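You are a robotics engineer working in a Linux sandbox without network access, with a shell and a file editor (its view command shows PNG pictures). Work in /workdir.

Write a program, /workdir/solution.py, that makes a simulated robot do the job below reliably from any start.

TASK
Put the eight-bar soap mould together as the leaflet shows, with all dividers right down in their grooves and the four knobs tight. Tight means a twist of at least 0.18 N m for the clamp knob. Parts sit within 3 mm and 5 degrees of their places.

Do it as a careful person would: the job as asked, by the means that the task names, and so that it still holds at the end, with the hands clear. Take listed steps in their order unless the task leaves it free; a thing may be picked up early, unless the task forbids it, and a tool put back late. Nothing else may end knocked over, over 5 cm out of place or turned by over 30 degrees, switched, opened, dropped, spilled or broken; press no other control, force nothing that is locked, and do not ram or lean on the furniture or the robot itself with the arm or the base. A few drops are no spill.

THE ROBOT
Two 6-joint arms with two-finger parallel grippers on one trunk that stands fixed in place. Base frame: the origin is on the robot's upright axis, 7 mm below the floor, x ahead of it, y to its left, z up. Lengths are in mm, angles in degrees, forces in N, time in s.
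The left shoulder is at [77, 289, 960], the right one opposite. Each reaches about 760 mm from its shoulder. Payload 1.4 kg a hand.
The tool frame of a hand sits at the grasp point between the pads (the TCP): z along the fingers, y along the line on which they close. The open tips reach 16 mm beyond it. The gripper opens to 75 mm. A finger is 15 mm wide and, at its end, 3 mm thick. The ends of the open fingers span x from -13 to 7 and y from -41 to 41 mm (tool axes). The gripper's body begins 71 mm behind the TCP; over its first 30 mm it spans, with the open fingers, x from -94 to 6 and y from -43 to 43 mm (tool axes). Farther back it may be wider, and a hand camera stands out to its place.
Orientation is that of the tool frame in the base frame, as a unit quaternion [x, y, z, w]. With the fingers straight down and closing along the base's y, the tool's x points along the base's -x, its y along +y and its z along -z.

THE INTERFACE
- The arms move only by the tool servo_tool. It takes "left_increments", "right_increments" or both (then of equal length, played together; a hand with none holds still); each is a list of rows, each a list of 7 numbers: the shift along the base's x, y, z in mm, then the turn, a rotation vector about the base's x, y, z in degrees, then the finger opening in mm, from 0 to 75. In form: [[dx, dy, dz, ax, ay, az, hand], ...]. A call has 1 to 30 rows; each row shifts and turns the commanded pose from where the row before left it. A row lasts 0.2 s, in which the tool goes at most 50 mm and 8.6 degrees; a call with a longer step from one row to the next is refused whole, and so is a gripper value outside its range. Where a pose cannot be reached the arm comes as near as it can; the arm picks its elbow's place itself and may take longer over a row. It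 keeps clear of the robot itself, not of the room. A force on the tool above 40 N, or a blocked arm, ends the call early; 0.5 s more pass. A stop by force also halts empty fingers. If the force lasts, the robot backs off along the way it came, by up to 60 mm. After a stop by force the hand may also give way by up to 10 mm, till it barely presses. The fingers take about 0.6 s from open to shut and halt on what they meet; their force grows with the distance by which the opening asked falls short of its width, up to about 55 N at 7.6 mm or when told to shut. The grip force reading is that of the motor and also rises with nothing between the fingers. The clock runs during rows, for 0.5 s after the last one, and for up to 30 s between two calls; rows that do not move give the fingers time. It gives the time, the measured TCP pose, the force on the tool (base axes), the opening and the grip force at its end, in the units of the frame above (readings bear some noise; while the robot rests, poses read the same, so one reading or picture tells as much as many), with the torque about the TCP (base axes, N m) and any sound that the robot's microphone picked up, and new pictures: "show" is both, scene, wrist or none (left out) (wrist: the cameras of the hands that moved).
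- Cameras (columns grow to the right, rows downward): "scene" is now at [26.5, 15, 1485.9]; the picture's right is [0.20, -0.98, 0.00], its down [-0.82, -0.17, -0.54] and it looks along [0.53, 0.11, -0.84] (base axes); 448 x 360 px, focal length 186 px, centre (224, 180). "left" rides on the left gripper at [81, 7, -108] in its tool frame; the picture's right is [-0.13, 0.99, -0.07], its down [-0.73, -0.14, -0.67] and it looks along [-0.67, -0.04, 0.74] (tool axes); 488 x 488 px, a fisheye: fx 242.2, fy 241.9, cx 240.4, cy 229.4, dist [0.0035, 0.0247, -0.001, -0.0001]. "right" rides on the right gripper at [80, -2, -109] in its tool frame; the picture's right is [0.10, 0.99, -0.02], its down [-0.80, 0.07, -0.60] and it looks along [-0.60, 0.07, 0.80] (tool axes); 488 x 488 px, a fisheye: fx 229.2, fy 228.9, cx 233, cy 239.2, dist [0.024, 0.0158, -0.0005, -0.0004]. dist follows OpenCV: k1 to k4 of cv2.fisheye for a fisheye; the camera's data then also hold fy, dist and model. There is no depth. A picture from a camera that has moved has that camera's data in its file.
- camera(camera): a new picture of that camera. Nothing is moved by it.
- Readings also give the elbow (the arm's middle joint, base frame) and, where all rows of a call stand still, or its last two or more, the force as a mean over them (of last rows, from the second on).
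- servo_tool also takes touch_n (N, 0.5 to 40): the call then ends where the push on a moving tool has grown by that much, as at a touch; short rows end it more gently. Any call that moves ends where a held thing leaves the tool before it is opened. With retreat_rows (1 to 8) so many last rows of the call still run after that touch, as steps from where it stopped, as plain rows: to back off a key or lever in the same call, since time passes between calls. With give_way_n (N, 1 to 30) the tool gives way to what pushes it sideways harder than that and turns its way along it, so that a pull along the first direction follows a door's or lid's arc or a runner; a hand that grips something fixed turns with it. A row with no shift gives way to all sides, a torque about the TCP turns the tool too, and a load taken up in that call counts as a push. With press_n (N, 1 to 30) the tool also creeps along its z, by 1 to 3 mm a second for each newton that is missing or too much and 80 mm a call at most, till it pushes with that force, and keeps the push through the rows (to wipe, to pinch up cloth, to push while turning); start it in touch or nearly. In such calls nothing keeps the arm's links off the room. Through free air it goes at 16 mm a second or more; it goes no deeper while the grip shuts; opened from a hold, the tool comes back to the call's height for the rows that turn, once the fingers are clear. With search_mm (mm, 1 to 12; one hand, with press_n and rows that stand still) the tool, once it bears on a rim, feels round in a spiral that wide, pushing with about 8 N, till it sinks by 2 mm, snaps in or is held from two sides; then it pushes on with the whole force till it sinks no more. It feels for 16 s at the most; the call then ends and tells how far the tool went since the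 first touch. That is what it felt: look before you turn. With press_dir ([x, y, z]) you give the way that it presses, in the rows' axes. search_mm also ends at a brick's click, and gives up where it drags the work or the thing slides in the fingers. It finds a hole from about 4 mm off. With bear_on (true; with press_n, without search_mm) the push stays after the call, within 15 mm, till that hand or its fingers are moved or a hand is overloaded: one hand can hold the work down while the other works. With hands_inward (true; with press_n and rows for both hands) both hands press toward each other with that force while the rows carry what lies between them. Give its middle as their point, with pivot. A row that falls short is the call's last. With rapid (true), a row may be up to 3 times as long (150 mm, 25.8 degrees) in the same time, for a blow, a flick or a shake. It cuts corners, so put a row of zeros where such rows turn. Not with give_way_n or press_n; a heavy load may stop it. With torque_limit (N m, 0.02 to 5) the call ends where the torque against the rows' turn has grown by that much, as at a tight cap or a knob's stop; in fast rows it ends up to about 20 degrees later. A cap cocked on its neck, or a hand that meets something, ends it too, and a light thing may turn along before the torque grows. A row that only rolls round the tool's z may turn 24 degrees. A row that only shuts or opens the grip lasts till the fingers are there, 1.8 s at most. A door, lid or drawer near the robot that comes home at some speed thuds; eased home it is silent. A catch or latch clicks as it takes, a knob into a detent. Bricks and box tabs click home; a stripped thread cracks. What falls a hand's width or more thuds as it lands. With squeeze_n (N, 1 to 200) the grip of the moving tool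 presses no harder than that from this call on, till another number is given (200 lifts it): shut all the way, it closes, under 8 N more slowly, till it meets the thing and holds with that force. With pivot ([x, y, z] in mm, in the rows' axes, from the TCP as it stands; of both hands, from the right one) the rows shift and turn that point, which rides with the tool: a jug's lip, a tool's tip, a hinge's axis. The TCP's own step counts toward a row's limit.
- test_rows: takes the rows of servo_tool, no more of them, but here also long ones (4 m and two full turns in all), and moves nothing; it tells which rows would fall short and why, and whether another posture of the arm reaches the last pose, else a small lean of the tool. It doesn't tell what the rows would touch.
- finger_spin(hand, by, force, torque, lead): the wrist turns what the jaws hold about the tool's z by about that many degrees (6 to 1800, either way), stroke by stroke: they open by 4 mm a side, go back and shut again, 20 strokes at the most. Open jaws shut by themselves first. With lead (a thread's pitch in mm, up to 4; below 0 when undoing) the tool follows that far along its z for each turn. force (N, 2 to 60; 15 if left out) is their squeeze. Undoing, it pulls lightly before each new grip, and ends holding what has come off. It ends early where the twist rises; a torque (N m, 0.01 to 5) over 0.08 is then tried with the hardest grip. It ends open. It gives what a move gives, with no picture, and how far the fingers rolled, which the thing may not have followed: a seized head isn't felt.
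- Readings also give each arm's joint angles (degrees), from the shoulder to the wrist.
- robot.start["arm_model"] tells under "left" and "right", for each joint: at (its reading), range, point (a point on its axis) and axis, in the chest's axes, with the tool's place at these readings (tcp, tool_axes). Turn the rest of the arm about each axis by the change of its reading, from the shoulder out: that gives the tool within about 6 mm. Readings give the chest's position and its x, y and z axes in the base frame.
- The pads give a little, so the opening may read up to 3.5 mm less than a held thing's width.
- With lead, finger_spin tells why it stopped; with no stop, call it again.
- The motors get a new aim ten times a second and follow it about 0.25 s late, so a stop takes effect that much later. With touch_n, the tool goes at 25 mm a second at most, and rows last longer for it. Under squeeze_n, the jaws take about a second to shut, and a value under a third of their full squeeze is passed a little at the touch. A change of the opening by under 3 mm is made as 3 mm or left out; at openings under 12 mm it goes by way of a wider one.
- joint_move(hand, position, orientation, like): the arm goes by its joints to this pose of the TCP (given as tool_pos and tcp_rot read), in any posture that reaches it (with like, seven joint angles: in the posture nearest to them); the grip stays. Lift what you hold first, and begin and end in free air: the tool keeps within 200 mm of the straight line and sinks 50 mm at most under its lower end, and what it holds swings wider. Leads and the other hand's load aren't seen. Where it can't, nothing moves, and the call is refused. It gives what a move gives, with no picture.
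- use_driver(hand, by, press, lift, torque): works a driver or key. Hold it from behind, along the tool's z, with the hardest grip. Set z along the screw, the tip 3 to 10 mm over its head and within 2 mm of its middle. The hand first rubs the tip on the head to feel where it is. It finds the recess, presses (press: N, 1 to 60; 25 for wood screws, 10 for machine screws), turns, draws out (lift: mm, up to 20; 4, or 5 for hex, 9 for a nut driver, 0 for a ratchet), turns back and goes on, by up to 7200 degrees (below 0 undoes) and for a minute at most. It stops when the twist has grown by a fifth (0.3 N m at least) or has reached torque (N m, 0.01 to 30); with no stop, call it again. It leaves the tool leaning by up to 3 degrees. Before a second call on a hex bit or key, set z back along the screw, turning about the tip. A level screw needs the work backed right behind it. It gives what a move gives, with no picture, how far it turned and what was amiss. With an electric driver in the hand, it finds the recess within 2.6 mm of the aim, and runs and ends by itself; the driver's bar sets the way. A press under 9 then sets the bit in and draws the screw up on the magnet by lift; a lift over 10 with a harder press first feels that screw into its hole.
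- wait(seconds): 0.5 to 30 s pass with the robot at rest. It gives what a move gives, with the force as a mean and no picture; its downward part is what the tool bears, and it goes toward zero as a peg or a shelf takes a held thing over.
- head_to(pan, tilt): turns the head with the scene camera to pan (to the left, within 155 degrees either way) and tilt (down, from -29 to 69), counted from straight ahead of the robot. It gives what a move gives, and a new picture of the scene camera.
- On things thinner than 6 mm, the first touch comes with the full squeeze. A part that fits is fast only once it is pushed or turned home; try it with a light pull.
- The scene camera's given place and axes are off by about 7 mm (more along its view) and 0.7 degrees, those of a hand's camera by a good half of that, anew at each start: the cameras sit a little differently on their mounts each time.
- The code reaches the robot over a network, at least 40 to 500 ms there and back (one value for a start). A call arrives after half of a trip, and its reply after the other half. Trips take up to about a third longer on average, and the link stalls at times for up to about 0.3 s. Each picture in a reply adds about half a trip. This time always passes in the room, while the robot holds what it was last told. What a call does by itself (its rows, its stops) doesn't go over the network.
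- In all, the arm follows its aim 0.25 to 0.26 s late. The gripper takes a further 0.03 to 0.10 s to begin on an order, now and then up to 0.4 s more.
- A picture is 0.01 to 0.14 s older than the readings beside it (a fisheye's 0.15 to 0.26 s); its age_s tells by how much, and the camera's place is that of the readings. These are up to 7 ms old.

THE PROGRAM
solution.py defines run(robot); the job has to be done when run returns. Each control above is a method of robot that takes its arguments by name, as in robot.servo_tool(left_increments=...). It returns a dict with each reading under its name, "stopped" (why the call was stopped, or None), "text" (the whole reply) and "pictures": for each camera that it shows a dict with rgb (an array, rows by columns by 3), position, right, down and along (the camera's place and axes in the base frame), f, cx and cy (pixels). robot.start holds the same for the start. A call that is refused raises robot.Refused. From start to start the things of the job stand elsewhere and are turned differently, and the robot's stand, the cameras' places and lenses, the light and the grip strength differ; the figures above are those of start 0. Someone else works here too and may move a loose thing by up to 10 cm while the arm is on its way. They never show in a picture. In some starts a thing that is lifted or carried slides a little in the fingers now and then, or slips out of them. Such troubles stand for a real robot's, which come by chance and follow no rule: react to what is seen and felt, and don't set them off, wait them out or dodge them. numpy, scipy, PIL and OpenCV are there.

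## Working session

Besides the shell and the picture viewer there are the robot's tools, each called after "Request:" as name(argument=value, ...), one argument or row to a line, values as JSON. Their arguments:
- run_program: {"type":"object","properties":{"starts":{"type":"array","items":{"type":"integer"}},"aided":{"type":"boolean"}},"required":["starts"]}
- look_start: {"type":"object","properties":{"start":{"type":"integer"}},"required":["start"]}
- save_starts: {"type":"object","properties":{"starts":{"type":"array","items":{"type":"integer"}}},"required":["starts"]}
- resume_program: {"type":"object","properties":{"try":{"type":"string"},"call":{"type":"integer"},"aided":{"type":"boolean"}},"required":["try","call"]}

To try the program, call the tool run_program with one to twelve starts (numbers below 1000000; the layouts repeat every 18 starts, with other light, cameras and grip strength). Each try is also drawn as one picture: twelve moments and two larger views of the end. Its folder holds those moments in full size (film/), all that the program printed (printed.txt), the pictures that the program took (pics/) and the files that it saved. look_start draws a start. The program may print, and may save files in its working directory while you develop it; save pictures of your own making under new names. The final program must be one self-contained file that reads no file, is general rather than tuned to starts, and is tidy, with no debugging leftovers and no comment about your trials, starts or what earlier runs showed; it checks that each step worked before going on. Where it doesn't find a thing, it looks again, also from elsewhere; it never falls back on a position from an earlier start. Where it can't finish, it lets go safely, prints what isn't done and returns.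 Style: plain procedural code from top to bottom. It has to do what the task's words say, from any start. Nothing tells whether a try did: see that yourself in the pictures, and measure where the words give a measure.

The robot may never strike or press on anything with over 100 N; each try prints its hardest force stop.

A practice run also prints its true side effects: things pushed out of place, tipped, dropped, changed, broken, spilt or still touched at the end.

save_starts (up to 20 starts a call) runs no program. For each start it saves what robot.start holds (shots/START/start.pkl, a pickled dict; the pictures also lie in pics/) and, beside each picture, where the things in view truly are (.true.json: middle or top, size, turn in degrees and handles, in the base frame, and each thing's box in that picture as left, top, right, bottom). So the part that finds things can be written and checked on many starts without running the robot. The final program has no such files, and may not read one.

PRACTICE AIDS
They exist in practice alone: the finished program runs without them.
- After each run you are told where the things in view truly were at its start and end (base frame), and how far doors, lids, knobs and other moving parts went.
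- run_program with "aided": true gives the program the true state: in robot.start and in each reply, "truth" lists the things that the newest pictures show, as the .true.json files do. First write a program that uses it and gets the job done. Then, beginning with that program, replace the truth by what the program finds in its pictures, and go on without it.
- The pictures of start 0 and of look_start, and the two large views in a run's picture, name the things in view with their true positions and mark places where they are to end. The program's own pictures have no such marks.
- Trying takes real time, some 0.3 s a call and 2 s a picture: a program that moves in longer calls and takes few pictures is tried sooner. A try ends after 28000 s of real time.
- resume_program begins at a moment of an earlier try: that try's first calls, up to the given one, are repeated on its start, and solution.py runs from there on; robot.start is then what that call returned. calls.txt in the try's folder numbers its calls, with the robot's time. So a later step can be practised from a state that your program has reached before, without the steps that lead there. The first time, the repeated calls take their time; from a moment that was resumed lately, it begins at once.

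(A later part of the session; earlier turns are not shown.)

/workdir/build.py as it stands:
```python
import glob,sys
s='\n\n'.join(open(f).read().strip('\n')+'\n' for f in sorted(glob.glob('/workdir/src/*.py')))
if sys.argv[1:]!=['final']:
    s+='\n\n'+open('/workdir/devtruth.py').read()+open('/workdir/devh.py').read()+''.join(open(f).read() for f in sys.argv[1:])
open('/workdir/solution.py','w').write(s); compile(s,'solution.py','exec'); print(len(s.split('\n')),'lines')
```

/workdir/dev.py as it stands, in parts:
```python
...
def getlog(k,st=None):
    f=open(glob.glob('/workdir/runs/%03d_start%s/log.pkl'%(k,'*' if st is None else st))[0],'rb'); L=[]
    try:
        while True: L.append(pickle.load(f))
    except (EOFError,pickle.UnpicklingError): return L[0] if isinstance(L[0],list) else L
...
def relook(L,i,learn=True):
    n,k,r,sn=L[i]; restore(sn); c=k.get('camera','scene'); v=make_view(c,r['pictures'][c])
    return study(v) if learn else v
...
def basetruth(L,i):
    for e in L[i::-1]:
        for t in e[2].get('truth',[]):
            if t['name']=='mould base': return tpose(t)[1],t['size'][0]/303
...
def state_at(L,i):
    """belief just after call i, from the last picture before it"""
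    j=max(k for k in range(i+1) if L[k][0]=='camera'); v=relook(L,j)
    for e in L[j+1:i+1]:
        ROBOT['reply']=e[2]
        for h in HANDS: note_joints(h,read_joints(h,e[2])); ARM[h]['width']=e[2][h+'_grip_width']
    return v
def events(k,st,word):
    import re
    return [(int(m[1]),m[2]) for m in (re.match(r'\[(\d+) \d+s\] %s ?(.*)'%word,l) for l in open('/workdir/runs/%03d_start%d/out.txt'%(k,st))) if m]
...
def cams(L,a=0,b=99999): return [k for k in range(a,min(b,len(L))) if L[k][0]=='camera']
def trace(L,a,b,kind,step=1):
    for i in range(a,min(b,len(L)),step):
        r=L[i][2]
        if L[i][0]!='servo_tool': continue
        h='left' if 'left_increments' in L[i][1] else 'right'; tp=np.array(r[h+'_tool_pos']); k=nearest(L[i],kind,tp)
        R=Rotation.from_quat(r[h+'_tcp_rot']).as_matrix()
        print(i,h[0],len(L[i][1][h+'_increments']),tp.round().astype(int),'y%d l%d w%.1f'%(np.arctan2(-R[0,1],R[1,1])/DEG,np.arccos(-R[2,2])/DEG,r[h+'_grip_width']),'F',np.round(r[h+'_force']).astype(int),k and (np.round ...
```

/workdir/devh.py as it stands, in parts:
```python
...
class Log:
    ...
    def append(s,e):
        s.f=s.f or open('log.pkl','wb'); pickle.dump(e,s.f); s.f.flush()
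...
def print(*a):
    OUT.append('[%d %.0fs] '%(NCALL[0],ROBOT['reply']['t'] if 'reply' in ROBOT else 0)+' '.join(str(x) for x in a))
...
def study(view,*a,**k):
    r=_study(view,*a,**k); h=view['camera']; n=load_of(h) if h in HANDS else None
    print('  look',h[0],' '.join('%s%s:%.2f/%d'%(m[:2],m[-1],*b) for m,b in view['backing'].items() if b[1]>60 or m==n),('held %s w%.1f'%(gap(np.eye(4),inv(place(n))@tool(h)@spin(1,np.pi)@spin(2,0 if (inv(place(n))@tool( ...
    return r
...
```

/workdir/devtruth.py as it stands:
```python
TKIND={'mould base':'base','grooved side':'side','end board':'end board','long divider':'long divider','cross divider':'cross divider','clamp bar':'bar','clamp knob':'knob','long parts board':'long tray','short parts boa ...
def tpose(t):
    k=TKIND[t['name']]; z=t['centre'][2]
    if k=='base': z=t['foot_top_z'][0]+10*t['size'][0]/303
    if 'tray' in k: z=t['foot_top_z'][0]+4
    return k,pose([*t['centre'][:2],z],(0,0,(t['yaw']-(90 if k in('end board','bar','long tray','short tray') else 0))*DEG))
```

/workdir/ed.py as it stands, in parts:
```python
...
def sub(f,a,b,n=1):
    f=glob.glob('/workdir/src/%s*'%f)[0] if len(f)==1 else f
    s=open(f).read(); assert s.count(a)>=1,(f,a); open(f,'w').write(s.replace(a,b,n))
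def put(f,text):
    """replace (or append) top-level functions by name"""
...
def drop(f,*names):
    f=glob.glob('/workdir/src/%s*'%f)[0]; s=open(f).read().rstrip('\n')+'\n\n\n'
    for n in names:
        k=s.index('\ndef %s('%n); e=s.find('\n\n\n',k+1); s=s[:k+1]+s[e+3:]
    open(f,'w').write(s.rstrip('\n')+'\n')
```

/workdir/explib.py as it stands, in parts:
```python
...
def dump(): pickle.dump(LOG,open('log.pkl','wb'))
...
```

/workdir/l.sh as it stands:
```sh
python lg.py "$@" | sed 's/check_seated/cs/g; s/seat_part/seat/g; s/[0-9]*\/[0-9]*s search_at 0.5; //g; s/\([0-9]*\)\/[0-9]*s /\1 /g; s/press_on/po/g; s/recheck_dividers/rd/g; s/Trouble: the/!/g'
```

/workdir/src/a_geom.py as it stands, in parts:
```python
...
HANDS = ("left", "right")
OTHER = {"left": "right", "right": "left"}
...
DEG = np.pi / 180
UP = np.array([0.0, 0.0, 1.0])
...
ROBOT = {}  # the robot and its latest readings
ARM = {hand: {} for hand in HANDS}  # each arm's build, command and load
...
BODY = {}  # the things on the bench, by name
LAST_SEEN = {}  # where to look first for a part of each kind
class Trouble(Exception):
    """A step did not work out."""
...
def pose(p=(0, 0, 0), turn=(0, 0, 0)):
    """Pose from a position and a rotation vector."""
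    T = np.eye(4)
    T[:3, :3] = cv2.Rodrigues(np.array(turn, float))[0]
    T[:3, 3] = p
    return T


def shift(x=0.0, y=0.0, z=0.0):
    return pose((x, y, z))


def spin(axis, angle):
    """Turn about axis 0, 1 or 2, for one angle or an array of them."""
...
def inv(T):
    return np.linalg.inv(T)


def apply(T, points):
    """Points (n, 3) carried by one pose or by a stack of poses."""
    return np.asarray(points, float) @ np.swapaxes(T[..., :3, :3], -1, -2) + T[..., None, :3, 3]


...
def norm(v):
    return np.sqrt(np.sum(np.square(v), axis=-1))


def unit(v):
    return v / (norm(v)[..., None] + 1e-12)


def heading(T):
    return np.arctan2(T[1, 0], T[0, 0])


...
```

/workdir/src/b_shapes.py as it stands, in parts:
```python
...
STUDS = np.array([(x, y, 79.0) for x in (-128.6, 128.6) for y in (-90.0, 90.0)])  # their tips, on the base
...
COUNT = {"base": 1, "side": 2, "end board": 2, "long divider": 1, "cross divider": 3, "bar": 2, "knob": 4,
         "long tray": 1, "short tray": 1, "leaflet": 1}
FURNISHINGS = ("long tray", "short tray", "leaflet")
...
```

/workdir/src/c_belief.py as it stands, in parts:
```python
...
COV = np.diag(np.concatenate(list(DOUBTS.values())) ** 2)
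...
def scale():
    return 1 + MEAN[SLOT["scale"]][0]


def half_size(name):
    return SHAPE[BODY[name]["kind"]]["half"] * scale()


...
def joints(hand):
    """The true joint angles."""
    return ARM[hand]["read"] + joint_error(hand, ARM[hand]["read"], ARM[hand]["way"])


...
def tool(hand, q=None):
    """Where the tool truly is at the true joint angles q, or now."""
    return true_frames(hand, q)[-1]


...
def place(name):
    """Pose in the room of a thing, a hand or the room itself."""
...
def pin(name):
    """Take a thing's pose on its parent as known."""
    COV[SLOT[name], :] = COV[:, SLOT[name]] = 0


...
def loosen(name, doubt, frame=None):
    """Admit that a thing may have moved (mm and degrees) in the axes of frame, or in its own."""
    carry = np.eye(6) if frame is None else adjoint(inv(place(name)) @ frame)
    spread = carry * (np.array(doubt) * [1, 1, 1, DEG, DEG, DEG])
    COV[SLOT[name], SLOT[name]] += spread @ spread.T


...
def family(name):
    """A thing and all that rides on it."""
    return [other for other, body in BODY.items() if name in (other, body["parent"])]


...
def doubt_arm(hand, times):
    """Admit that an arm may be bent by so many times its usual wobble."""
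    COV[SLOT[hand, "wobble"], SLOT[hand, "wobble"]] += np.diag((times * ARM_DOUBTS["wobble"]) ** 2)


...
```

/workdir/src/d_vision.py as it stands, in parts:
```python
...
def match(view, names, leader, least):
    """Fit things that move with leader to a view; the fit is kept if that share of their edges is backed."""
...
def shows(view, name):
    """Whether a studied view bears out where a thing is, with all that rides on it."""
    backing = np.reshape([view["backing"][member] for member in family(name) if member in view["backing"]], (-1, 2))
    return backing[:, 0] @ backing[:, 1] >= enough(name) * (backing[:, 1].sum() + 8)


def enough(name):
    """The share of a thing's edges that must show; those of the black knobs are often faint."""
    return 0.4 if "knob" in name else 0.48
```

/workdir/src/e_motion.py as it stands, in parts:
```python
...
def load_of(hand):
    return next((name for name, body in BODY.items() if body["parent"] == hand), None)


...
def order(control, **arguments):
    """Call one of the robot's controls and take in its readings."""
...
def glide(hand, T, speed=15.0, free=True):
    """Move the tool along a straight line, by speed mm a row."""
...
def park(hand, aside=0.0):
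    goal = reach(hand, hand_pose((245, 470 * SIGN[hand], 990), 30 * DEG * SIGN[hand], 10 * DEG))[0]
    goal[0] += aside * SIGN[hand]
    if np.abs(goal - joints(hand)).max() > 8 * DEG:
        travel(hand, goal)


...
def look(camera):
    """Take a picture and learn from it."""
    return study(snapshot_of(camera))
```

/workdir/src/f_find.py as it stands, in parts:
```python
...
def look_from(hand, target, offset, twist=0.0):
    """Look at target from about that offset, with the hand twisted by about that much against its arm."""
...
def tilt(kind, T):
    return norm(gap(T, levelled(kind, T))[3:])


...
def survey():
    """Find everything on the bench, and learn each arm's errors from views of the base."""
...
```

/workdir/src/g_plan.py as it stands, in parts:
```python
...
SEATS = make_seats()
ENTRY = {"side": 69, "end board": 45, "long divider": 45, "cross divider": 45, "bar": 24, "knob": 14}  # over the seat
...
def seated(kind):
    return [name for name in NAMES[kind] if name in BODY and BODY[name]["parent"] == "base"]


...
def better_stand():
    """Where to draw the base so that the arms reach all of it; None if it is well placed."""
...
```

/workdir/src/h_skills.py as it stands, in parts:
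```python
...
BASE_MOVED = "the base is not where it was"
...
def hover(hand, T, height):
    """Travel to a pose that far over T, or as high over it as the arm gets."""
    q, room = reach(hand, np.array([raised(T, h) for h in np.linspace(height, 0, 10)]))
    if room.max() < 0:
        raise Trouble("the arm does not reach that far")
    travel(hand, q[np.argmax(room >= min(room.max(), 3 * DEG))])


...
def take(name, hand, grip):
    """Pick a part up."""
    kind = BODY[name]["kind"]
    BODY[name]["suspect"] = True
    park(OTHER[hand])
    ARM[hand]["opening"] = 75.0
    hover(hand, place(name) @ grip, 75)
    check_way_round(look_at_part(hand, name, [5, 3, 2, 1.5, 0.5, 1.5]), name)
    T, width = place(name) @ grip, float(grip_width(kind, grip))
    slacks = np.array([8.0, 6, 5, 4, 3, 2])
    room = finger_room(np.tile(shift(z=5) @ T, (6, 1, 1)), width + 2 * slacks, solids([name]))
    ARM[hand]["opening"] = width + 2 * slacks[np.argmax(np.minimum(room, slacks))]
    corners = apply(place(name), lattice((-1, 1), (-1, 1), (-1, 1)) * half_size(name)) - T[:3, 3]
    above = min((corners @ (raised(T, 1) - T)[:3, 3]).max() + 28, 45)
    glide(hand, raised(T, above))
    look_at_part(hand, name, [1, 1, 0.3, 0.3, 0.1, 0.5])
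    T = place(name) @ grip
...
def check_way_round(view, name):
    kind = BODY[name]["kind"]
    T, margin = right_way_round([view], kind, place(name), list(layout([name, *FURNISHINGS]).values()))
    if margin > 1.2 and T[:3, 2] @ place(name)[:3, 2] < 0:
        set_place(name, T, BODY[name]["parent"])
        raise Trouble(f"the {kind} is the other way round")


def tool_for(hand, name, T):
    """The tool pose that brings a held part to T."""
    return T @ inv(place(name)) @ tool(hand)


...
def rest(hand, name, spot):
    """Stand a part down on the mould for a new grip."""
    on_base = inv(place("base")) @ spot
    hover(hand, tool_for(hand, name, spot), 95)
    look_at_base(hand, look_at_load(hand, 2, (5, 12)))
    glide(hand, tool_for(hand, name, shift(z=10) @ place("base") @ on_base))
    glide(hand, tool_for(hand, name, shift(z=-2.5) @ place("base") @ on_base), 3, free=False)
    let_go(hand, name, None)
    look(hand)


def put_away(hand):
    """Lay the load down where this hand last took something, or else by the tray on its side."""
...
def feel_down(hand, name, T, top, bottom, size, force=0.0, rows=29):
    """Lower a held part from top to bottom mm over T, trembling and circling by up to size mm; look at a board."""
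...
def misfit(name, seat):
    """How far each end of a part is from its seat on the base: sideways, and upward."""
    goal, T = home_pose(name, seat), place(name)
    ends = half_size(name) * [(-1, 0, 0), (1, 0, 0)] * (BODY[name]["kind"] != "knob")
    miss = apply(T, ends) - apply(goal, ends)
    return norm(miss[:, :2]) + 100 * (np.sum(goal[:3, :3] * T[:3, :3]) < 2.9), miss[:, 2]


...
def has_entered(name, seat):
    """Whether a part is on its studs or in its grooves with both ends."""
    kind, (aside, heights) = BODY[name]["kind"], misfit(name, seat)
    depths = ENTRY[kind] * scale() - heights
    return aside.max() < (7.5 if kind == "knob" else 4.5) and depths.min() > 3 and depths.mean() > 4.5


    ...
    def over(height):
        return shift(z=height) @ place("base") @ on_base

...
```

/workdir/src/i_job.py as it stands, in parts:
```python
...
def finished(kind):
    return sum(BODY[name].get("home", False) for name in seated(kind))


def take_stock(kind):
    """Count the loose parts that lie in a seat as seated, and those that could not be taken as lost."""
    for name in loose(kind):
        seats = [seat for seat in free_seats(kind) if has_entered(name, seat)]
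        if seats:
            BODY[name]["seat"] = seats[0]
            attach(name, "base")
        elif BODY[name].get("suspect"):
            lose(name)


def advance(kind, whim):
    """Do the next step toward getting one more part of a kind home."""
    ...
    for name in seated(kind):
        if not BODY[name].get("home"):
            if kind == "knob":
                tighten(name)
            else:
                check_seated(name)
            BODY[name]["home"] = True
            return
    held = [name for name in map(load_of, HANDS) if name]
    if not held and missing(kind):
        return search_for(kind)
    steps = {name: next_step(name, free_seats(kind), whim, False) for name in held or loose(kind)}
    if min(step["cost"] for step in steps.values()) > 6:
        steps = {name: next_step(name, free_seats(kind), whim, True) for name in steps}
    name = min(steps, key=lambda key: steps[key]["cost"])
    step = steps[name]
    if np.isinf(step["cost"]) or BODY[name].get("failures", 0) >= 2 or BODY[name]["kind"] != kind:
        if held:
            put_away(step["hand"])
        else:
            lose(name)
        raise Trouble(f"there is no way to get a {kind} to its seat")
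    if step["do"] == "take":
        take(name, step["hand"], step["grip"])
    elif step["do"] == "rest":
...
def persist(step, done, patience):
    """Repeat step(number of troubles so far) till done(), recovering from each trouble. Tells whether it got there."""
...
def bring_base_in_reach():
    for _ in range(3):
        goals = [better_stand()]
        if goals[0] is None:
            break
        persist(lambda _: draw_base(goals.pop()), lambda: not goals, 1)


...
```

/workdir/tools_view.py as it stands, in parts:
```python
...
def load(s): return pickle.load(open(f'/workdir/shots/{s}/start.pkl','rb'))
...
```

View /workdir/tmp/a.png

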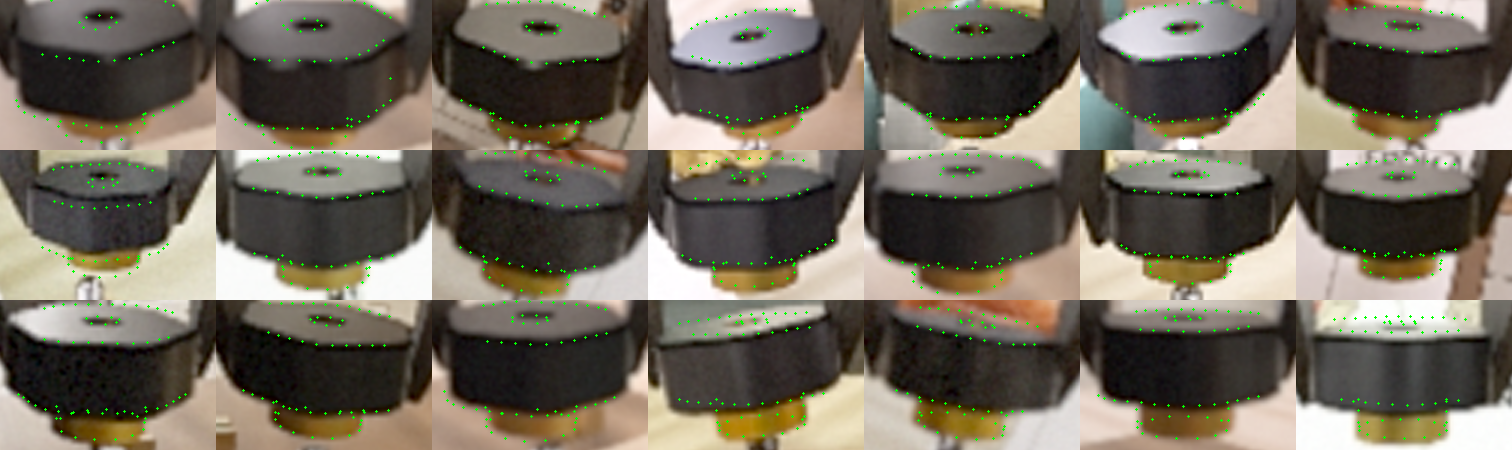

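```bash
cd /workdir && python -c "
from dev import *
L=getlog(20,70)
trace(L,603,619,'bar'); trace(L,640,653,'bar'); trace(L,675,686,'bar')
for i in (617,651,684):
    state_at(L,i); n=load_of('right'); q=joints('right'); print(i,q/DEG,'lim',ARM['right']['limits'][2]/DEG,(inv(place(n))@tool('right'))[:3,3],misfit(n,BODY[n]['seat']),tilt('bar',place(n))/DEG)
state_at(L,100); print(ROBOT['bench edge'][:2],place('base')[:2,3],half_size('base'),better_stand())
for f in FURNISHINGS[:2]: print(f,place(f)[:2,3],half_size(f),heading(place(f))/DEG)
print(apply(place('base'),STUDS*scale()),[ARM[h]['root'] for h in HANDS])
" | cut -c1-200; cat src/a_geom.py | sed -n '/arm_frames/,$p' | sed -n '/^def inverse/,$p'; sed -n '/^def reach/,/^def /p' src/c_belief.py
```

```text
603 r 14 [421 109 908] y6 l45 w31.9 F [ 0  0 -2] ([492, 106, 893], 94, 9)
605 r 10 [499  47 936] y40 l36 w31.9 F [-4 -2 -2] ([550, 82, 910], 128, 6)
606 r 10 [591 -26 901] y74 l42 w31.9 F [-10  -2  -2] ([607, 33, 882], 163, 2)
608 r 9 [585 -20 859] y75 l42 w31.9 F [-1  0 -1] ([603, 37, 838], 163, 2)
609 r 11 [586 -24 855] y74 l41 w31.9 F [-2  0 -1] ([604, 34, 835], 163, 2)
611 r 11 [585 -24 857] y74 l41 w31.9 F [-9 -3 -2] ([603, 35, 838], 163, 2)
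612 r 11 [588 -22 858] y74 l42 w31.9 F [ 5  0 -1] ([605, 38, 839], 163, 2)
613 r 30 [592 -19 852] y74 l43 w31.9 F [0 0 1] ([611, 39, 833], 163, 1)
615 r 30 [588 -20 843] y74 l42 w31.9 F [-2 -2 -2] ([606, 38, 831], 163, 7)
617 r 7 [584 -20 866] y74 l35 w31.9 F [5 1 0] ([602, 30, 842], 162, 1)
640 r 14 [467  61 909] y65 l43 w31.9 F [-1  0 -2] ([496, 113, 885], 153, 0)
642 r 7 [590 -20 904] y75 l43 w31.9 F [-6 -1 -1] ([607, 35, 881], 163, 0)
644 r 9 [586 -15 865] y76 l43 w31.9 F [ 5  2 -2] ([603, 41, 843], 164, 0)
645 r 11 [589 -16 858] y75 l43 w31.9 F [6 2 1] ([606, 41, 835], 163, 0)
647 r 11 [587 -20 859] y75 l42 w31.9 F [0 0 0] ([605, 37, 837], 163, 0)
648 r 11 [589 -19 864] y75 l43 w31.9 F [4 1 0] ([607, 38, 842], 163, 0)
649 r 30 [590 -17 855] y75 l44 w31.9 F [5 2 0] ([608, 40, 835], 163, 1)
651 r 30 [588 -18 839] y75 l41 w31.9 F [10  5 -1] ([605, 38, 824], 164, 7)
675 r 14 [509  70 919] y46 l52 w31.9 F [ 1  0 -2] ([546, 99, 900], 134, 9)
677 r 8 [593  -5 878] y75 l43 w31.9 F [-6 -2 -2] ([604, 33, 852], 163, 0)
679 r 5 [590   0 860] y76 l42 w31.9 F [1 0 1] ([602, 37, 835], 163, 0)
680 r 11 [593   1 862] y75 l43 w31.9 F [6 2 0] ([604, 39, 837], 163, 1)
682 r 11 [595  -1 872] y75 l43 w31.9 F [-5 -2  0] ([608, 35, 845], 163, 1)
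683 r 11 [594   0 866] y75 l42 w31.9 F [-4  0 -1] ([606, 38, 841], 163, 1)
684 r 30 [593  -1 854] y75 l42 w31.9 F [-6 -2 -1] ([606, 39, 836], 163, 8)
617 [ 22.77  67.08 -59.46 -31.12  22.66  43.35] lim [-60.26  85.  ] [66.81  0.65 10.41] (array([4.69, 3.85]), array([17.26, 43.07])) 6.8602383298819785
651 [ 21.2   63.42 -44.29 -45.91  29.19  43.12] lim [-60.26  85.  ] [64.95  0.82 12.12] (array([0.5 , 1.38]), array([10.38, 10.23])) 0.4697491719110689
684 [ 22.65  66.55 -52.53 -42.2   28.88  41.35] lim [-60.26  85.  ] [48.23  0.59 13.9 ] (array([0.98, 1.2 ]), array([19.89, 19.73])) 0.5018519189036663
[[  1.     0.07   0.   304.72]
 [ -0.07   1.     0.    89.99]] [483.85  67.99] [154.72 110.81  10.21] None
long tray [522.59 422.7 ] [154.72 118.47   4.09] 1.6412741021914057
short tray [ 456.91 -199.87] [128.68 118.47   4.09] -9.744620591117032
[[637.75 113.04 828.7 ]
 [579.06 -61.17 828.5 ]
 [388.83 196.9  829.11]
 [330.14  22.7  828.91]] [array([ 60. , 300. , 960.1]), array([  60. , -300. ,  960.1])]
def inverse(hand, T):
    """Joint angles for tool poses, and the room left to the nearest limit (below 0: out of reach)."""
    arm = ARM[hand]
    links = arm["links"]
    x, z = T[..., :3, 0], T[..., :3, 2]
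    wrist = T[..., :3, 3] + x * links[4, 0] + z * links[4, 2] - arm["root"]
    ahead = unit(wrist * [1, 1, 0])
    side = np.cross(UP, ahead)
    axis5 = unit(np.cross(z, side))
    pitch = np.arctan2(-axis5[..., 2], np.sum(axis5 * ahead, -1))
    out = norm(wrist[..., :2]) - links[0, 0] - links[3, 2] * np.sin(pitch)
    high = wrist[..., 2] - links[3, 2] * np.cos(pitch)
    upper, fore = norm(links[1]), norm(links[2])
    cosine = (out ** 2 + high ** 2 - upper ** 2 - fore ** 2) / (2 * upper * fore)
    bend = np.arccos(np.clip(cosine, -1, 1))
    q2 = np.arctan2(out, high) - np.arctan2(fore * np.sin(bend), upper + fore * np.cos(bend))
    rest2, rest3 = np.arctan2(links[1:3, 0], links[1:3, 2])
    q2, q3 = q2 - rest2, bend - rest3 + rest2
    q = np.stack([np.arctan2(ahead[..., 1], ahead[..., 0]), q2, q3, pitch - q2 - q3,
                  np.arcsin(np.clip(np.sum(z * side, -1), -1, 1)),
                  np.arctan2(np.sum(np.cross(axis5, x) * z, -1), -np.sum(axis5 * x, -1))], -1)
    return q, joint_room(hand, q) - np.maximum(cosine - 1, 0)


def joint_room(hand, q):
    limits = ARM[hand]["limits"]
    return np.minimum(q - limits[:, 0], limits[:, 1] - q).min(-1)
def reach(hand, T):
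    """True joint angles that bring the tool to T, and the room left to the joints' limits."""
    q, room = inverse(hand, pose(-MEAN[SLOT[hand, "stand"]]) @ T)
    return q, np.minimum(room + 2 * DEG, joint_room(hand, q - MEAN[SLOT[hand, "offset"]]))


def place(name):
```

```bash
cd /workdir && cat > t_mem.py <<'E'
from dev import *
k=int(sys.argv[1]); out={}
for st in map(int,sys.argv[2:]):
    L=getlog(k,st); rec={}
    for i in cams(L,100,800):
        try: v=relook(L,i)
        except Exception as e: continue
        if v['camera']=='scene' or not shows(v,'base'): continue
        for n in family('base'):
            if n!='base' and n in v['backing'] and BODY[n].get('home'): rec.setdefault(n,[]).append((i,*v['backing'][n]))
    pickle.dump(rec,open('tmp/mem_%d_%d.pkl'%(k,st),'wb'))
E
(python t_mem.py 20 70 57 64 61 & python t_mem.py 20 63 71 56 51; wait); cat > t_mem2.py <<'E'
import glob,pickle,numpy as np
for f in sorted(glob.glob('tmp/mem_*.pkl')):
    print(f[8:-4],end=': ')
    for n,r in pickle.load(open(f,'rb')).items():
        r=np.array(r); r=r[r[:,2]>=40]
        if len(r)>3 and 'knob' not in n: print(n[0]+n[-1],'%d/%d/%d'%(100*np.median(r[:,1]),100*r[:,1].min(),100*min(r[i:i+3,1].max() for i in range(len(r)-2))),end=' ')
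    print()
print(np.array(pickle.load(open('tmp/mem_20_70.pkl','rb'))['end board 1']).round(2)[:70:2].tolist())
E
python t_mem2.py
```

```text
20_51: s1 80/53/58 s2 78/19/67 e2 84/55/77 e1 81/30/69 lr 80/45/64 c1 87/61/82 c3 87/66/77 c2 88/54/77 b1 83/57/64 b2 78/53/70 
20_56: s1 71/34/40 s2 79/53/66 e1 76/27/63 e2 82/58/70 lr 78/40/58 c1 84/36/46 c2 85/40/66 c3 77/38/42 b2 75/21/69 b1 73/47/61 
20_57: s1 72/43/55 s2 82/45/68 e1 75/46/66 e2 76/39/60 lr 79/49/57 c1 86/46/70 c2 83/4/65 c3 83/40/54 b1 83/43/61 b2 76/37/63 
20_61: s1 75/40/48 s2 84/40/57 e1 81/65/71 e2 72/15/54 lr 82/46/72 c2 86/30/44 c1 86/58/73 c3 88/72/81 b1 78/48/66 b2 74/56/61 
20_63: s2 67/27/50 s1 72/41/57 e2 80/50/64 e1 40/13/25 lr 10/2/6 c1 18/2/5 c2 15/3/7 c3 75/48/59 b1 75/45/62 
20_64: s1 76/55/56 s2 79/61/71 e1 81/41/55 e2 81/16/58 lr 78/37/45 c1 87/66/83 c2 87/53/76 c3 86/63/81 b1 72/51/60 b2 73/52/56 
20_70: s1 71/28/52 s2 80/48/73 e2 78/33/56 e1 25/1/8 lr 65/38/52 c2 87/64/70 c3 86/61/74 c1 83/68/77 b1 81/70/79 
20_71: s1 73/37/58 s2 79/53/61 e1 76/39/57 e2 77/50/71 lr 78/41/63 c1 87/45/78 c2 90/64/85 c3 89/54/79 b1 77/56/70 b2 74/33/46 
[[274.0, 0.83, 77.0], [281.0, 0.82, 44.0], [286.0, 0.75, 44.0], [290.0, 0.44, 50.0], [297.0, 0.74, 43.0], [301.0, 0.74, 43.0], [305.0, 0.58, 104.0], [312.0, 0.43, 87.0], [318.0, 0.59, 83.0], [325.0, 0.48, 109.0], [329.0, 0.43, 126.0], [346.0, 0.43, 112.0], [349.0, 0.33, 114.0], [353.0, 0.42, 128.0], [359.0, 0.48, 161.0], [363.0, 0.38, 150.0], [367.0, 0.58, 139.0], [376.0, 0.45, 112.0], [381.0, 0.48, 90.0], [388.0, 0.45, 88.0], [392.0, 0.5, 58.0], [399.0, 0.34, 150.0], [410.0, 0.25, 132.0], [415.0, 0.12, 43.0], [423.0, 0.15, 121.0], [428.0, 0.24, 87.0], [435.0, 0.18, 99.0], [450.0, 0.18, 49.0], [456.0, 0.17, 46.0], [462.0, 0.08, 125.0], [466.0, 0.08, 87.0],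 [473.0, 0.14, 123.0], [478.0, 0.22, 78.0], [487.0, 0.08, 73.0], [491.0, 0.46, 24.0]]
```

```bash
cd /workdir && sed -n '/^def basetruth/,/^def state_at/p' dev.py; cat ed.py; cat devh.py | head -60
```

```text
def basetruth(L,i):
    for e in L[i::-1]:
        for t in e[2].get('truth',[]):
            if t['name']=='mould base': return tpose(t)[1],t['size'][0]/303
def onbase(L,a,b,kinds=None,every=False):
    """true poses in the base's axes (nominal mm) of parts over the base, whenever they change"""
    last=[];lb=None
    for i in range(a,min(b,len(L))):
        e=L[i]; B,s=basetruth(L,i); o=[]
        for t in e[2].get('truth',[]):
            k=TKIND.get(t['name']); p=apply(inv(B),[t['centre']])[0]/s
            if k in (kinds or SEATS) and abs(p[0])<170 and abs(p[1])<130:
                o.append((k[0].upper(),np.r_[p[:2],p[2]-SEATS[k][0][2,3],(t['yaw']-heading(B)/DEG+45)%90-45 if k!='knob' else 0,t['tilt']]))
        new=[x for x in o if not any(y[0]==x[0] and np.abs(x[1]-y[1]).max()<1.6 for y in last)]
        mv=lb is not None and norm(gap(lb,B)*[1,1,1,60,60,60])>1.6
        if lb is None or mv: lb=B
        rows=e[1].get('left_increments',e[1].get('right_increments',[]))
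        if (new or mv) and i>a: print('#%d(%d)'%(i,len(rows)),*['%s[%.0f %.0f %.0f y%.0f t%.0f]'%(x[0],*x[1]) for x in new],'base%s'%B[:2,3] if mv else '',end='| ')
        last=[y for y in last if not any(y[0]==x[0] and norm(x[1][:2]-y[1][:2])<20 for x in new)]+new
    print('\n')
def state_at(L,i):
import glob
def sub(f,a,b,n=1):
    f=glob.glob('/workdir/src/%s*'%f)[0] if len(f)==1 else f
    s=open(f).read(); assert s.count(a)>=1,(f,a); open(f,'w').write(s.replace(a,b,n))
def put(f,text):
    """replace (or append) top-level functions by name"""
    import re
    f=glob.glob('/workdir/src/%s*'%f)[0]; s=open(f).read().rstrip('\n')+'\n\n\n'; last=None
    for blk in text.strip('\n').split('\n\n\n'):
        m=re.match(r'def (\w+)\(',blk); k=s.find('\ndef %s('%m.group(1)) if m else -1
        if k>=0: e=s.find('\n\n\n',k+1); s=s[:k+1]+blk+s[e:]; last=k+1+len(blk)+3
        else:
            p=len(s) if last is None else last; s=s[:p]+blk+'\n\n\n'+s[p:]; last=p+len(blk)+3
    open(f,'w').write(s.rstrip('\n')+'\n')
def drop(f,*names):
    f=glob.glob('/workdir/src/%s*'%f)[0]; s=open(f).read().rstrip('\n')+'\n\n\n'
    for n in names:
        k=s.index('\ndef %s('%n); e=s.find('\n\n\n',k+1); s=s[:k+1]+s[e+3:]
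    open(f,'w').write(s.rstrip('\n')+'\n')
# development harness, appended to the program by build.py
import pickle, time, sys, copy, traceback, zlib
np.set_printoptions(precision=1, suppress=True, linewidth=200)
class Log:
    f=None
    def append(s,e):
        s.f=s.f or open('log.pkl','wb'); pickle.dump(e,s.f); s.f.flush()
LOG=Log(); OUT=[]; TRUE=[]
_print=print
def print(*a):
    OUT.append('[%d %.0fs] '%(NCALL[0],ROBOT['reply']['t'] if 'reply' in ROBOT else 0)+' '.join(str(x) for x in a))
NCALL=[0]; TMAX=[3600]
def snapshot():
    return zlib.compress(pickle.dumps(dict(MEAN=MEAN,COV=COV,BODY=BODY,ARM=ARM,WHITE=WHITE,LAST_SEEN=LAST_SEEN,ROBOT={k:v for k,v in ROBOT.items() if k not in('robot','reply','views')})),1)
def restore(b):
    s=pickle.loads(zlib.decompress(b)); MEAN[:]=s['MEAN']; COV[:]=s['COV']; BODY.clear(); BODY.update(s['BODY']); ROBOT.update(s['ROBOT']); WHITE.update(s.get('WHITE',{})); LAST_SEEN.update(s.get('LAST_SEEN',{}))
    for h in HANDS: ARM[h].clear(); ARM[h].update(s['ARM'][h])
class Spy:
    def __init__(s,r): s.r=r; s.start=r.start; s.Refused=r.Refused; LOG.append(('start',{},r.start,None))
    def __getattr__(s,n):
        def f(**k):
            sn=snapshot() if n in('camera','head_to') else None
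            r=getattr(s.r,n)(**k); NCALL[0]+=1
            if 'torque_limit' in k or (k.get('rapid') and k.get('left_increments',k.get('right_increments'))[0][6]==0):
                h='left' if 'left_increments' in k else 'right'; print('  stroke',len(k[h+'_increments']),r[h+'_wrist_torque'],r[h+'_force'],r[h+'_grip_width'],'STOP' if r.get('stopped') else '')
            if 'torque grew' in r['text'] and 'heard' not in r['text']: pass
            elif r.get('stopped') or 'out of reach' in r['text'] or 'heard' in r['text'] or 'would meet' in r['text'] or n=='finger_spin': print('!!',n,[l for l in r['text'].split('\n') if not l.startswith(('left','right','chest','head','t:','force stops'))])
            LOG.append((n,k,r,sn))
            if r.get('t',0)>TMAX[0]: raise KeyboardInterrupt
            if n=='camera' and 'truth' in r: TRUE[:]=r['truth']
            return r
        return f
def traced(f):
    def g(*a,**k):
        print(f.__name__,*[x if isinstance(x,str) else '%.1f'%x for x in a if isinstance(x,(str,float,int))]); return f(*a,**k)
    return g
for _n in ('take','rest','seat_part','let_go','hand_over','tighten','draw_base','press_on','search_for','search_at','survey','inspect_load','put_away','recheck_dividers','learn_arm','recover','find_base_again','check_seated','feel_down','shut_on','dab_on','start_thread','bear_on_tip'):
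    if _n in globals(): globals()[_n]=traced(globals()[_n])
_study=study
def study(view,*a,**k):
    r=_study(view,*a,**k); h=view['camera']; n=load_of(h) if h in HANDS else None
    print('  look',h[0],' '.join('%s%s:%.2f/%d'%(m[:2],m[-1],*b) for m,b in view['backing'].items() if b[1]>60 or m==n),('held %s w%.1f'%(gap(np.eye(4),inv(place(n))@tool(h)@spin(1,np.pi)@spin(2,0 if (inv(place(n))@tool(h))[1,1]>0 else np.pi))/[1,1,1,DEG,DEG,DEG],ARM[h]['width']) if n else ''))
    return r
_misfit=misfit
def misfit(name,seat):
    r=_misfit(name,seat); s='  misfit %s %s %s'%(name,*r)
    if not OUT[-1].endswith(s) and r[0].max()<30: print(s)
    return r
_next=next_step
def next_step(name,*a):
    s=_next(name,*a); g=s.get('grip'); print('  plan',name,s['do'],s['hand'],'%.1f'%s['cost'],s.get('then',{}).get('do',''),'' if g is None else (g[:3,3],int(np.arccos(np.clip(-g[2,2],-1,1))/DEG))); return s
_recover=recover
def recover(t):
    if not isinstance(t,Trouble): print(''.join(traceback.format_exception(t)))
    return _recover(t)
_enrol=enrol
def enrol(views,name,kind,T):
    r=_enrol(views,name,kind,T); print('  enrol',name,'%.2f'%r,place(name)[:3,3],int(heading(place(name))/DEG),int(np.arccos(np.clip(place(name)[2,2],-1,1))/DEG)); return r
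def from_truth(T):
    for t in T:
```

```bash
cd /workdir && cat > t_wr.py <<'E'
from dev import *
import re
rows=[]
for d in sorted(sum([glob.glob('runs/%03d_start*'%int(k)) for k in sys.argv[1:]],[])):
    k,st=int(d[5:8]),int(d[14:]); L=getlog(k,st); last=None
    for i,s in events(k,st,'feel_down'):
        m=re.match(r'(left|right) (.*?) ?\d? (-?[\d.]+) (-?[\d.]+) ([\d.]+)',s); h,kind=m[1],m[2]
        if kind not in ENTRY or kind=='knob' or float(m[4])!=-9: continue
        def at(j):
            r=L[j][2]; B,sc=basetruth(L,j); tp=np.array(r[h+'_tool_pos']); ts=[t for t in r['truth'] if TKIND.get(t['name'])==kind]
            t=max(ts,key=lambda t:t['centre'][2]); c=np.array(t['centre']); S=min((B@pose(x[:3,3]*sc) for x in SEATS[kind]),key=lambda S:norm(S[:2,3]-c[:2]))
            R=Rotation.from_quat(r[h+'_tcp_rot']).as_matrix(); ah=unit(np.cross(R[:,1],UP)); d=c-S[:3,3]
            return d@ah,d@unit(R[:,1]*[1,1,0]),ENTRY[kind]*sc-d[2],t['tilt'],np.arcsin(R[:,2]@ah)/DEG
        try: rows.append((k,st,i,kind,float(m[5]),at(i),at(i+1)))
        except ValueError: pass
pickle.dump(rows,open('tmp/wr.pkl','wb'))
for kind in list(ENTRY)[:5]:
  for size in (2.0,3.5):
    R=[r for r in rows if r[3]==kind and r[4]==size]
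    if not R: continue
    a=np.array([r[5] for r in R]); b=np.array([r[6] for r in R]); ok=(b[:,2]>4)&(b[:,3]<3)
    print(kind,size,len(R),'in',ok.sum(),'before mean',a[:,:3].mean(0).round(1),'sd',a[:,:3].std(0).round(1))
    if size==2: print('    fails:',[(r[1],r[2],*np.round([r[5][0],r[5][1],*r[6]]).astype(int).tolist()) for r,o in zip(R,ok) if not o][:14])
E
python t_wr.py 19 20 | sed 's/, /,/g'
```

```text
Traceback (most recent call last):
  File "/workdir/t_wr.py", line 14, in <module>
    try: rows.append((k,st,i,kind,float(m[5]),at(i),at(i+1)))
                                              ~~^^^
  File "/workdir/t_wr.py", line 10, in at
    r=L[j][2]; B,sc=basetruth(L,j); tp=np.array(r[h+'_tool_pos']); ts=[t for t in r['truth'] if TKIND.get(t['name'])==kind]
                                                ~^^^^^^^^^^^^^^^
KeyError: 'left_tool_pos'
```

```bash
cd /workdir && python - <<'E'
from ed import *
sub('t_wr.py',"r=L[j][2]; B,sc","j-=L[j][0]=='camera'; r=L[j][2]; B,sc")
E
python t_wr.py 19 20 | sed 's/, /,/g'
```

```text
side 2.0 48 in 47 before mean [-0.4 -0.4 -4.6] sd [1.  1.2 2.4]
    fails: [(41,123,-3,0,-1,1,3,1,17)]
side 3.5 1 in 1 before mean [-1.1  1.1  2.9] sd [0. 0. 0.]
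end board 2.0 52 in 42 before mean [-0.7 -0.1 -5. ] sd [1.3 0.8 3.2]
    fails: [(42,220,1,-1,5,-2,0,1,-1),(52,363,-1,1,-2,1,4,1,43),(52,409,1,0,-1,-1,9,4,4),(40,190,0,0,-1,-1,7,3,2),(48,146,-1,0,-1,1,4,1,16),(48,205,-3,1,-5,1,17,13,-8),(60,226,-5,0,-5,0,17,12,-4),(70,194,1,0,2,1,2,1,40),(71,151,-1,-1,4,1,1,2,34),(71,159,-2,0,1,0,1,0,33)]
end board 3.5 9 in 5 before mean [-0.4  0.3  5.9] sd [3.3 0.9 6.3]
long divider 2.0 27 in 7 before mean [-0.5 -0.4 -4.5] sd [1.9 0.8 4.2]
    fails: [(36,215,1,0,0,0,3,1,-2),(37,181,1,0,-1,2,3,0,8),(38,262,1,0,0,0,3,0,4),(39,235,-1,0,0,-1,4,0,0),(41,218,1,-1,-1,-1,2,0,-1),(42,404,2,-2,1,-1,4,1,8),(44,240,1,0,0,1,3,1,3),(46,169,-1,-1,0,-1,3,0,-2),(53,235,0,0,0,0,3,0,3),(40,280,-1,1,3,3,2,1,17),(47,238,0,-1,0,0,3,0,0),(48,261,-1,0,0,1,2,0,-2),(51,278,-2,-1,1,-1,2,1,9),(60,277,-1,-2,0,0,4,0,8)]
long divider 3.5 23 in 18 before mean [ 0.1 -0.1  4. ] sd [1.3 1.  3.1]
cross divider 2.0 90 in 34 before mean [-0.6  0.1 -5.1] sd [1.5 0.9 2.9]
    fails: [(37,214,1,0,0,0,2,1,-1),(37,248,-2,0,5,2,0,1,18),(37,256,0,1,3,3,-1,1,18),(37,266,0,1,3,3,0,1,18),(37,304,-1,0,0,4,-2,1,33),(38,303,-2,-1,0,0,2,1,2),(39,293,-1,1,0,0,4,0,31),(39,336,1,-1,3,0,3,2,30),(41,256,-3,0,-1,-1,2,1,24),(41,288,0,1,3,3,-3,1,41),(42,442,-1,-2,1,0,4,0,17),(42,513,-1,-1,4,-1,1,1,26),(42,521,0,-2,-1,-1,2,0,26),(43,201,0,0,1,0,3,1,20)]
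cross divider 3.5 68 in 48 before mean [0.8 0.2 2.6] sd [2.2 1.2 1.9]
bar 2.0 63 in 41 before mean [-1.3  0.9 -5.8] sd [2.1 2.6 2.1]
    fails: [(36,388,-1,-1,-1,0,9,3,22),(46,353,-1,1,-2,-1,1,1,-18),(52,638,0,1,0,0,2,0,43),(40,579,0,0,3,-3,-2,2,41),(51,438,0,0,2,2,-1,1,40),(70,612,-2,1,1,-4,-1,1,43),(70,648,-1,-1,1,-1,-3,1,44),(70,683,-2,0,-1,1,-4,8,43),(70,715,-1,1,4,-2,-2,1,42),(70,723,-4,1,0,0,-1,1,36),(70,777,-2,1,-1,2,3,3,43),(70,815,-1,3,0,1,1,2,43),(70,855,0,2,1,-3,-2,1,41),(70,868,-9,13,-4,9,-2,2,35)]
bar 3.5 21 in 3 before mean [-0.3  0.8 -0.3] sd [2.8 3.  2.4]
```

```bash
cd /workdir && python - <<'E'
from ed import *
put('h','''
def look_at_part(hand, name, doubt, offset=None):
    """Look at a loose part that may be off by doubt. Gives the view, or None if other things hide the part in it."""
    kind = BODY[name]["kind"]
    loosen(name, np.multiply(doubt, [0.6, 1, 0.1, 0.5, 1, 5] if kind == "knob" else 1))
    if tilt(kind, place(name)) > 8 * DEG:
        loosen(name, np.multiply(doubt, [0, 0, 1, 4, 10 if kind == "knob" else 1, 0]))
    view = look(hand) if offset is None else look_from(hand, place(name)[:3, 3], offset)
    if shows(view, name):
        return view
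    if offset is None and view["backing"].get(name, (0, 0))[1] < 30:
        return None
    raise Trouble(f"the {kind} is not where it was")


def look_at_base(hand, view=None):
    """Make sure of the base's place, in a new view or in the one just taken."""
    view = view or look(hand)
    if not shows(view, "base"):
        loosen("base", [6, 6, 0.3, 0.03, 0.03, 2])
        doubt_arm(hand, 6)
        frame = [name for name in family("base") if "divider" not in name]
        if not shows(study(view), "base") and not match(view, frame, "base", 0.52):
            raise Trouble(BASE_MOVED)
    watch_seated(view)
    return view


def watch_seated(view):
    """A seated board that view after view fails to show has to be seen to again."""
    for name in family("base"):
        body, (share, count) = BODY[name], view["backing"].get(name, (0, 0))
        if count >= 40 and body.get("home") and body["kind"] != "knob":
            body["trust"] = 0.7 * body.get("trust", 0.75) + 0.3 * share
            if body["trust"] < 0.35:
                body.update(home=False, trust=0.75)


def look_at_load(hand, slip=1.0, wider=(), offset=None):
    """Look at the held part, which may have slid in the fingers by about slip mm and degrees, or by a wider doubt.

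    With an offset, it is the other hand that looks, from there.
    """
    name, frame, ways = load_of(hand), tool(hand), np.array([1, 0.1, 1, 0.1, 1, 0.1])
    if BODY[name]["kind"] == "knob":  # a picture hardly tells its distance, so it shifts mostly across the view
        frame, ways[1:3] = frame @ spin(1, -33 * DEG), 0.3
        pin(name)
    loosen(name, slip * ways, frame)
    view = look(hand) if offset is None else look_from(OTHER[hand], place(name)[:3, 3], offset)
    for doubt in wider:
        share, cov = view["backing"].get(name, (0, 0)), COV.copy()
        if share[0] < 0.6:
            loosen(name, np.where(ways == 1, doubt, 4 * ways), frame)
            if not match(view, [name], name, max(share[0] + 0.1, enough(name) + 0.08)):
                COV[:], view["backing"][name] = cov, share
    return view


def inspect_load(hand, slip=3.0):
    """Look at a held board from the side, as its own hand sees it only edge-on. Tells whether it was made out."""
    name, other, seen = load_of(hand), OTHER[hand], False
    for height in (130, 170, 210) if BODY[name]["kind"] != "knob" else ():
        toward = unit((ARM[other]["root"] - place(name)[:3, 3]) * [1, 1, 0])
        across = tool(hand)[:3, 1] * np.sign(tool(hand)[:3, 1] @ toward)
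        with contextlib.suppress(Trouble):
            seen = shows(look_at_load(hand, slip, (7, 14), 110 * across + 120 * toward + height * UP), name)
        if seen:
            break
    park(other)
    return seen


def wriggle_in(hand, name, T):
    """Feel a board into its seat from T, at the seat's mouth. Tells whether it has entered."""
    seat, entry = BODY[name]["seat"], ENTRY[BODY[name]["kind"]] * scale()
    on_base, drift = inv(place("base")) @ T, np.zeros(2)
    for top, size, force in ((3, 2.0, 0), (-5, 3.5, 2), (-6, 1.5, 6)):
        if force > 5 and misfit(name, seat)[1].max() > entry - 1:
            break
        feel_down(hand, name, shift(*-drift) @ place("base") @ on_base, top, -9, size, force)
        inspect_load(hand, 1.5)
        if has_entered(name, seat):
            return True
        drift += 0.7 * (place(name) - place("base") @ on_base)[:2, 3].clip(-4, 4)
    return False
''')
sub('h','''    check_way_round(look_at_part(hand, name, [5, 3, 2, 1.5, 0.5, 1.5]), name)
''','''    view = look_at_part(hand, name, [5, 3, 2, 1.5, 0.5, 1.5])
    if not view:
        view = look_at_part(hand, name, np.zeros(6), 190 * UP)
        hover(hand, place(name) @ grip, 75)
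    check_way_round(view, name)
''')
sub('h','''    look_at_base(hand, look_at_load(hand, 2, (5, 12)))
    for attempt, spacing in enumerate((3.0, 4.2, 2.0, 3.6)):
        glide(hand, tool_for(hand, name, over(entry + 8)), 8)
        if attempt == 2:
            inspect_load(hand)
        elif attempt:
            look_at_load(hand, 3, (6, 12))
''','''    look_at_base(hand, look_at_load(hand, 2, (5, 12)))
    inspect_load(hand)
    for attempt, spacing in enumerate((3.0, 4.2, 2.0, 3.6)):
        glide(hand, tool_for(hand, name, over(entry + 8)), 8)
        if attempt:
            look_at_load(hand, 3, (6, 12))
            inspect_load(hand)
''')
drop('i','recheck_dividers')
put('i','''
def complete(wanted):
    """Get so many parts of each kind home, in the leaflet's order."""
    def due():
        held = [BODY[name]["kind"] for name in map(load_of, HANDS) if name]
        return held + [kind for kind, count in wanted.items() if finished(kind) < count]

    if not persist(lambda troubles: advance(due()[0], min(troubles, 3)), lambda: not due(), 12):
        raise Trouble(f"a {due()[0]} could not be put in")


def doubt_dividers(limit):
    """Work on the knobs shakes the dividers up: those that seem more than limit mm high are to be seen to again."""
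    for name in seated("long divider") + seated("cross divider"):
        BODY[name]["home"] = misfit(name, BODY[name]["seat"])[1].mean() < limit


def assemble():
    if not persist(lambda _: survey(), lambda: len(LAST_SEEN) == len(SEATS), 3):
        raise Trouble("the kit was not found")
    bring_base_in_reach()
    wanted = {}
    for kind in SEATS:
        for count in range(COUNT[kind]):
            if kind == "knob":
                doubt_dividers(1.0)
            wanted[kind] = count + 1
            complete(wanted)
    doubt_dividers(-np.inf)
    complete(wanted)
''')
E
sed -n '/^def family/,/^def /p;/^def attach/,/^def /p;/^def forget/,/^def /p' src/c_belief.py; sed -n '/^def complete/,/^def bring/p' src/i_job.py
```

```text
def forget(name):
    pin(name)
    MEAN[SLOT[name]] = 0
    BODY.pop(name, None)


def pin(name):
def attach(name, parent):
    set_place(name, place(name), parent)


def assume(name, T, parent, doubt):
def family(name):
    """A thing and all that rides on it."""
    return [other for other, body in BODY.items() if name in (other, body["parent"])]


def jostle(times=1.0):
def complete(wanted):
    """Get so many parts of each kind home, in the leaflet's order."""
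    def due():
        held = [BODY[name]["kind"] for name in map(load_of, HANDS) if name]
        return held + [kind for kind, count in wanted.items() if finished(kind) < count]

    if not persist(lambda troubles: advance(due()[0], min(troubles, 3)), lambda: not due(), 12):
        raise Trouble(f"a {due()[0]} could not be put in")


def doubt_dividers(limit):
    """Work on the knobs shakes the dividers up: those that seem more than limit mm high are to be seen to again."""
    for name in seated("long divider") + seated("cross divider"):
        BODY[name]["home"] = misfit(name, BODY[name]["seat"])[1].mean() < limit


def bring_base_in_reach():
```

```bash
cd /workdir && python - <<'E'
from ed import *
sub('i','''    take_stock(kind)
    for name in seated(kind):
        if not BODY[name].get("home"):
''','''    take_stock(kind)
    held = [name for name in map(load_of, HANDS) if name]
    for name in seated(kind):
        if not held and not BODY[name].get("home"):
''')
sub('i','''            return
    held = [name for name in map(load_of, HANDS) if name]
''','''            return
''')
sub('i',''' >= 2 or BODY[name]["kind"] != kind:''',''' >= 2:''')
sub('devh.py',"def from_truth(T):",'''_inspect=inspect_load
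def inspect_load(hand,*a):
    n=load_of(hand); kind=BODY[n]['kind']; rel=lambda: inv(place('base'))@place(n); b=rel(); r=_inspect(hand,*a)
    if TRUE and kind!='knob':
        try:
            B=[tpose(t)[1] for t in TRUE if t['name']=='mould base'][0]; t=max((t for t in TRUE if TKIND.get(t['name'])==kind),key=lambda t:t['centre'][2]); p=apply(inv(B),[t['centre']])[0]
            print('  insp',n,r,*[np.r_[T[:3,3]-p,np.arccos(min(abs(T[2,2]),1))/DEG-t['tilt']].round(1).tolist() for T in (b,rel())])
        except Exception as e: print('  insp?',e)
    return r
def from_truth(T):''')
sub('devh.py',"TMAX=[3600]","TMAX=[4200]")
sub('devh.py',"'recheck_dividers',","'doubt_dividers',")
sub('l.sh',"recheck_dividers","doubt_dividers")
E
python build.py; awk 'length>120' src/*.py; cat lg.py; tail -25 devh.py
```

```text
2775 lines
"""compact log: python lg.py run start [from to] [level]"""
import sys,re,glob
k,st=int(sys.argv[1]),sys.argv[2]; a,b=(int(sys.argv[3]),int(sys.argv[4])) if len(sys.argv)>4 else (0,99999); lev=sys.argv[5] if len(sys.argv)>5 else ''
out='';last=None
for l in open(glob.glob('runs/%03d_start%s/out.txt'%(k,st))[0]):
    m=re.match(r'\[(\d+) (\d+)s\] (.*)',l)
    if not m or not a<=int(m[1])<=b: continue
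    s=m[3]; w=s.split()[0] if s.split() else ''
    for x,y in (('cross divider ','X'),('long divider','L'),('end board ','E'),('side ','S'),('knob ','K'),('bar ','B'),('left','l'),('right','r'),('array',''),('servo_tool','')): s=s.replace(x,y)
    s=re.sub(r' +',' ',s).replace('[ ','[').replace(' ]',']').strip()
    if w=='look':
        if 'l' in lev: out+='\n    #%s %s'%(m[1],s[5:])
    elif w=='enrol':
        if 'e' in lev: out+=' | '+s[6:]
    elif w=='plan':
        if 'p' in lev: out+=' | '+s
    elif w=='misfit':
        if 'm' in lev: out+=' m'+s[s.index('['):]
    elif w=='feel_down': out+=' f' if 'm' in lev else ''
    elif w=='stroke':
        if 's' in lev: out+='\n    #%s %s'%(m[1],s[7:])
    elif w in('shut_on','let_go','recover','Traceback'): pass
    elif w=='!!': out+=' !!#'+m[1]+re.sub(r'stopped in row|; the commanded pose is now the measured one','',s[5:])[:110]
    elif l[m.start(3)]==' ': out+=' <'+s+'>' if 'n' in lev else ''
    else: out+=('\n' if lev else '; ')+'%s/%ss %s'%(m[1],m[2],s[:70])
print(out)
_inspect=inspect_load
def inspect_load(hand,*a):
    n=load_of(hand); kind=BODY[n]['kind']; rel=lambda: inv(place('base'))@place(n); b=rel(); r=_inspect(hand,*a)
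    if TRUE and kind!='knob':
        try:
            B=[tpose(t)[1] for t in TRUE if t['name']=='mould base'][0]; t=max((t for t in TRUE if TKIND.get(t['name'])==kind),key=lambda t:t['centre'][2]); p=apply(inv(B),[t['centre']])[0]
            print('  insp',n,r,*[np.r_[T[:3,3]-p,np.arccos(min(abs(T[2,2]),1))/DEG-t['tilt']].round(1).tolist() for T in (b,rel())])
        except Exception as e: print('  insp?',e)
    return r
def from_truth(T):
    for t in T:
        k,P=tpose(t)
        if k=='leaflet': P=P@spin(2,-np.pi/2 if abs(P[0,0])>.7 else 0); P=P@spin(2,np.pi if P[0,1]<0 else 0); P=P@spin(0,-LEAFLET_LEAN)
        if any(b['kind']==k and norm(b.get('first',place(n))[:3,3]-P[:3,3])<8 for n,b in BODY.items()): continue
        free=[n for n in NAMES[k] if n not in BODY]
        if free:
            add_thing(free[0],k,P,[.5,.5,.7,.03,.03,.4] if k=='base' else [.6,.6,1,.3,.2,.4]); BODY[free[0]]['first']=P
_run=globals().get('run')
def run(robot):
    t0=time.time()
    try: (globals().get('devrun') or _run)(Spy(robot))
    except BaseException: print(traceback.format_exc())
    finally:
        print('real %.0f cpu %.0f'%(time.time()-t0,time.process_time()))
        open('out.txt','w').write('\n'.join(OUT)+'\n'); _print('\n'.join([l[:70] for l in OUT if 'Not done' in l][:1]+[l[-100:] for l in OUT if 'Traceback' in l][:1]+OUT[-1:]))
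```

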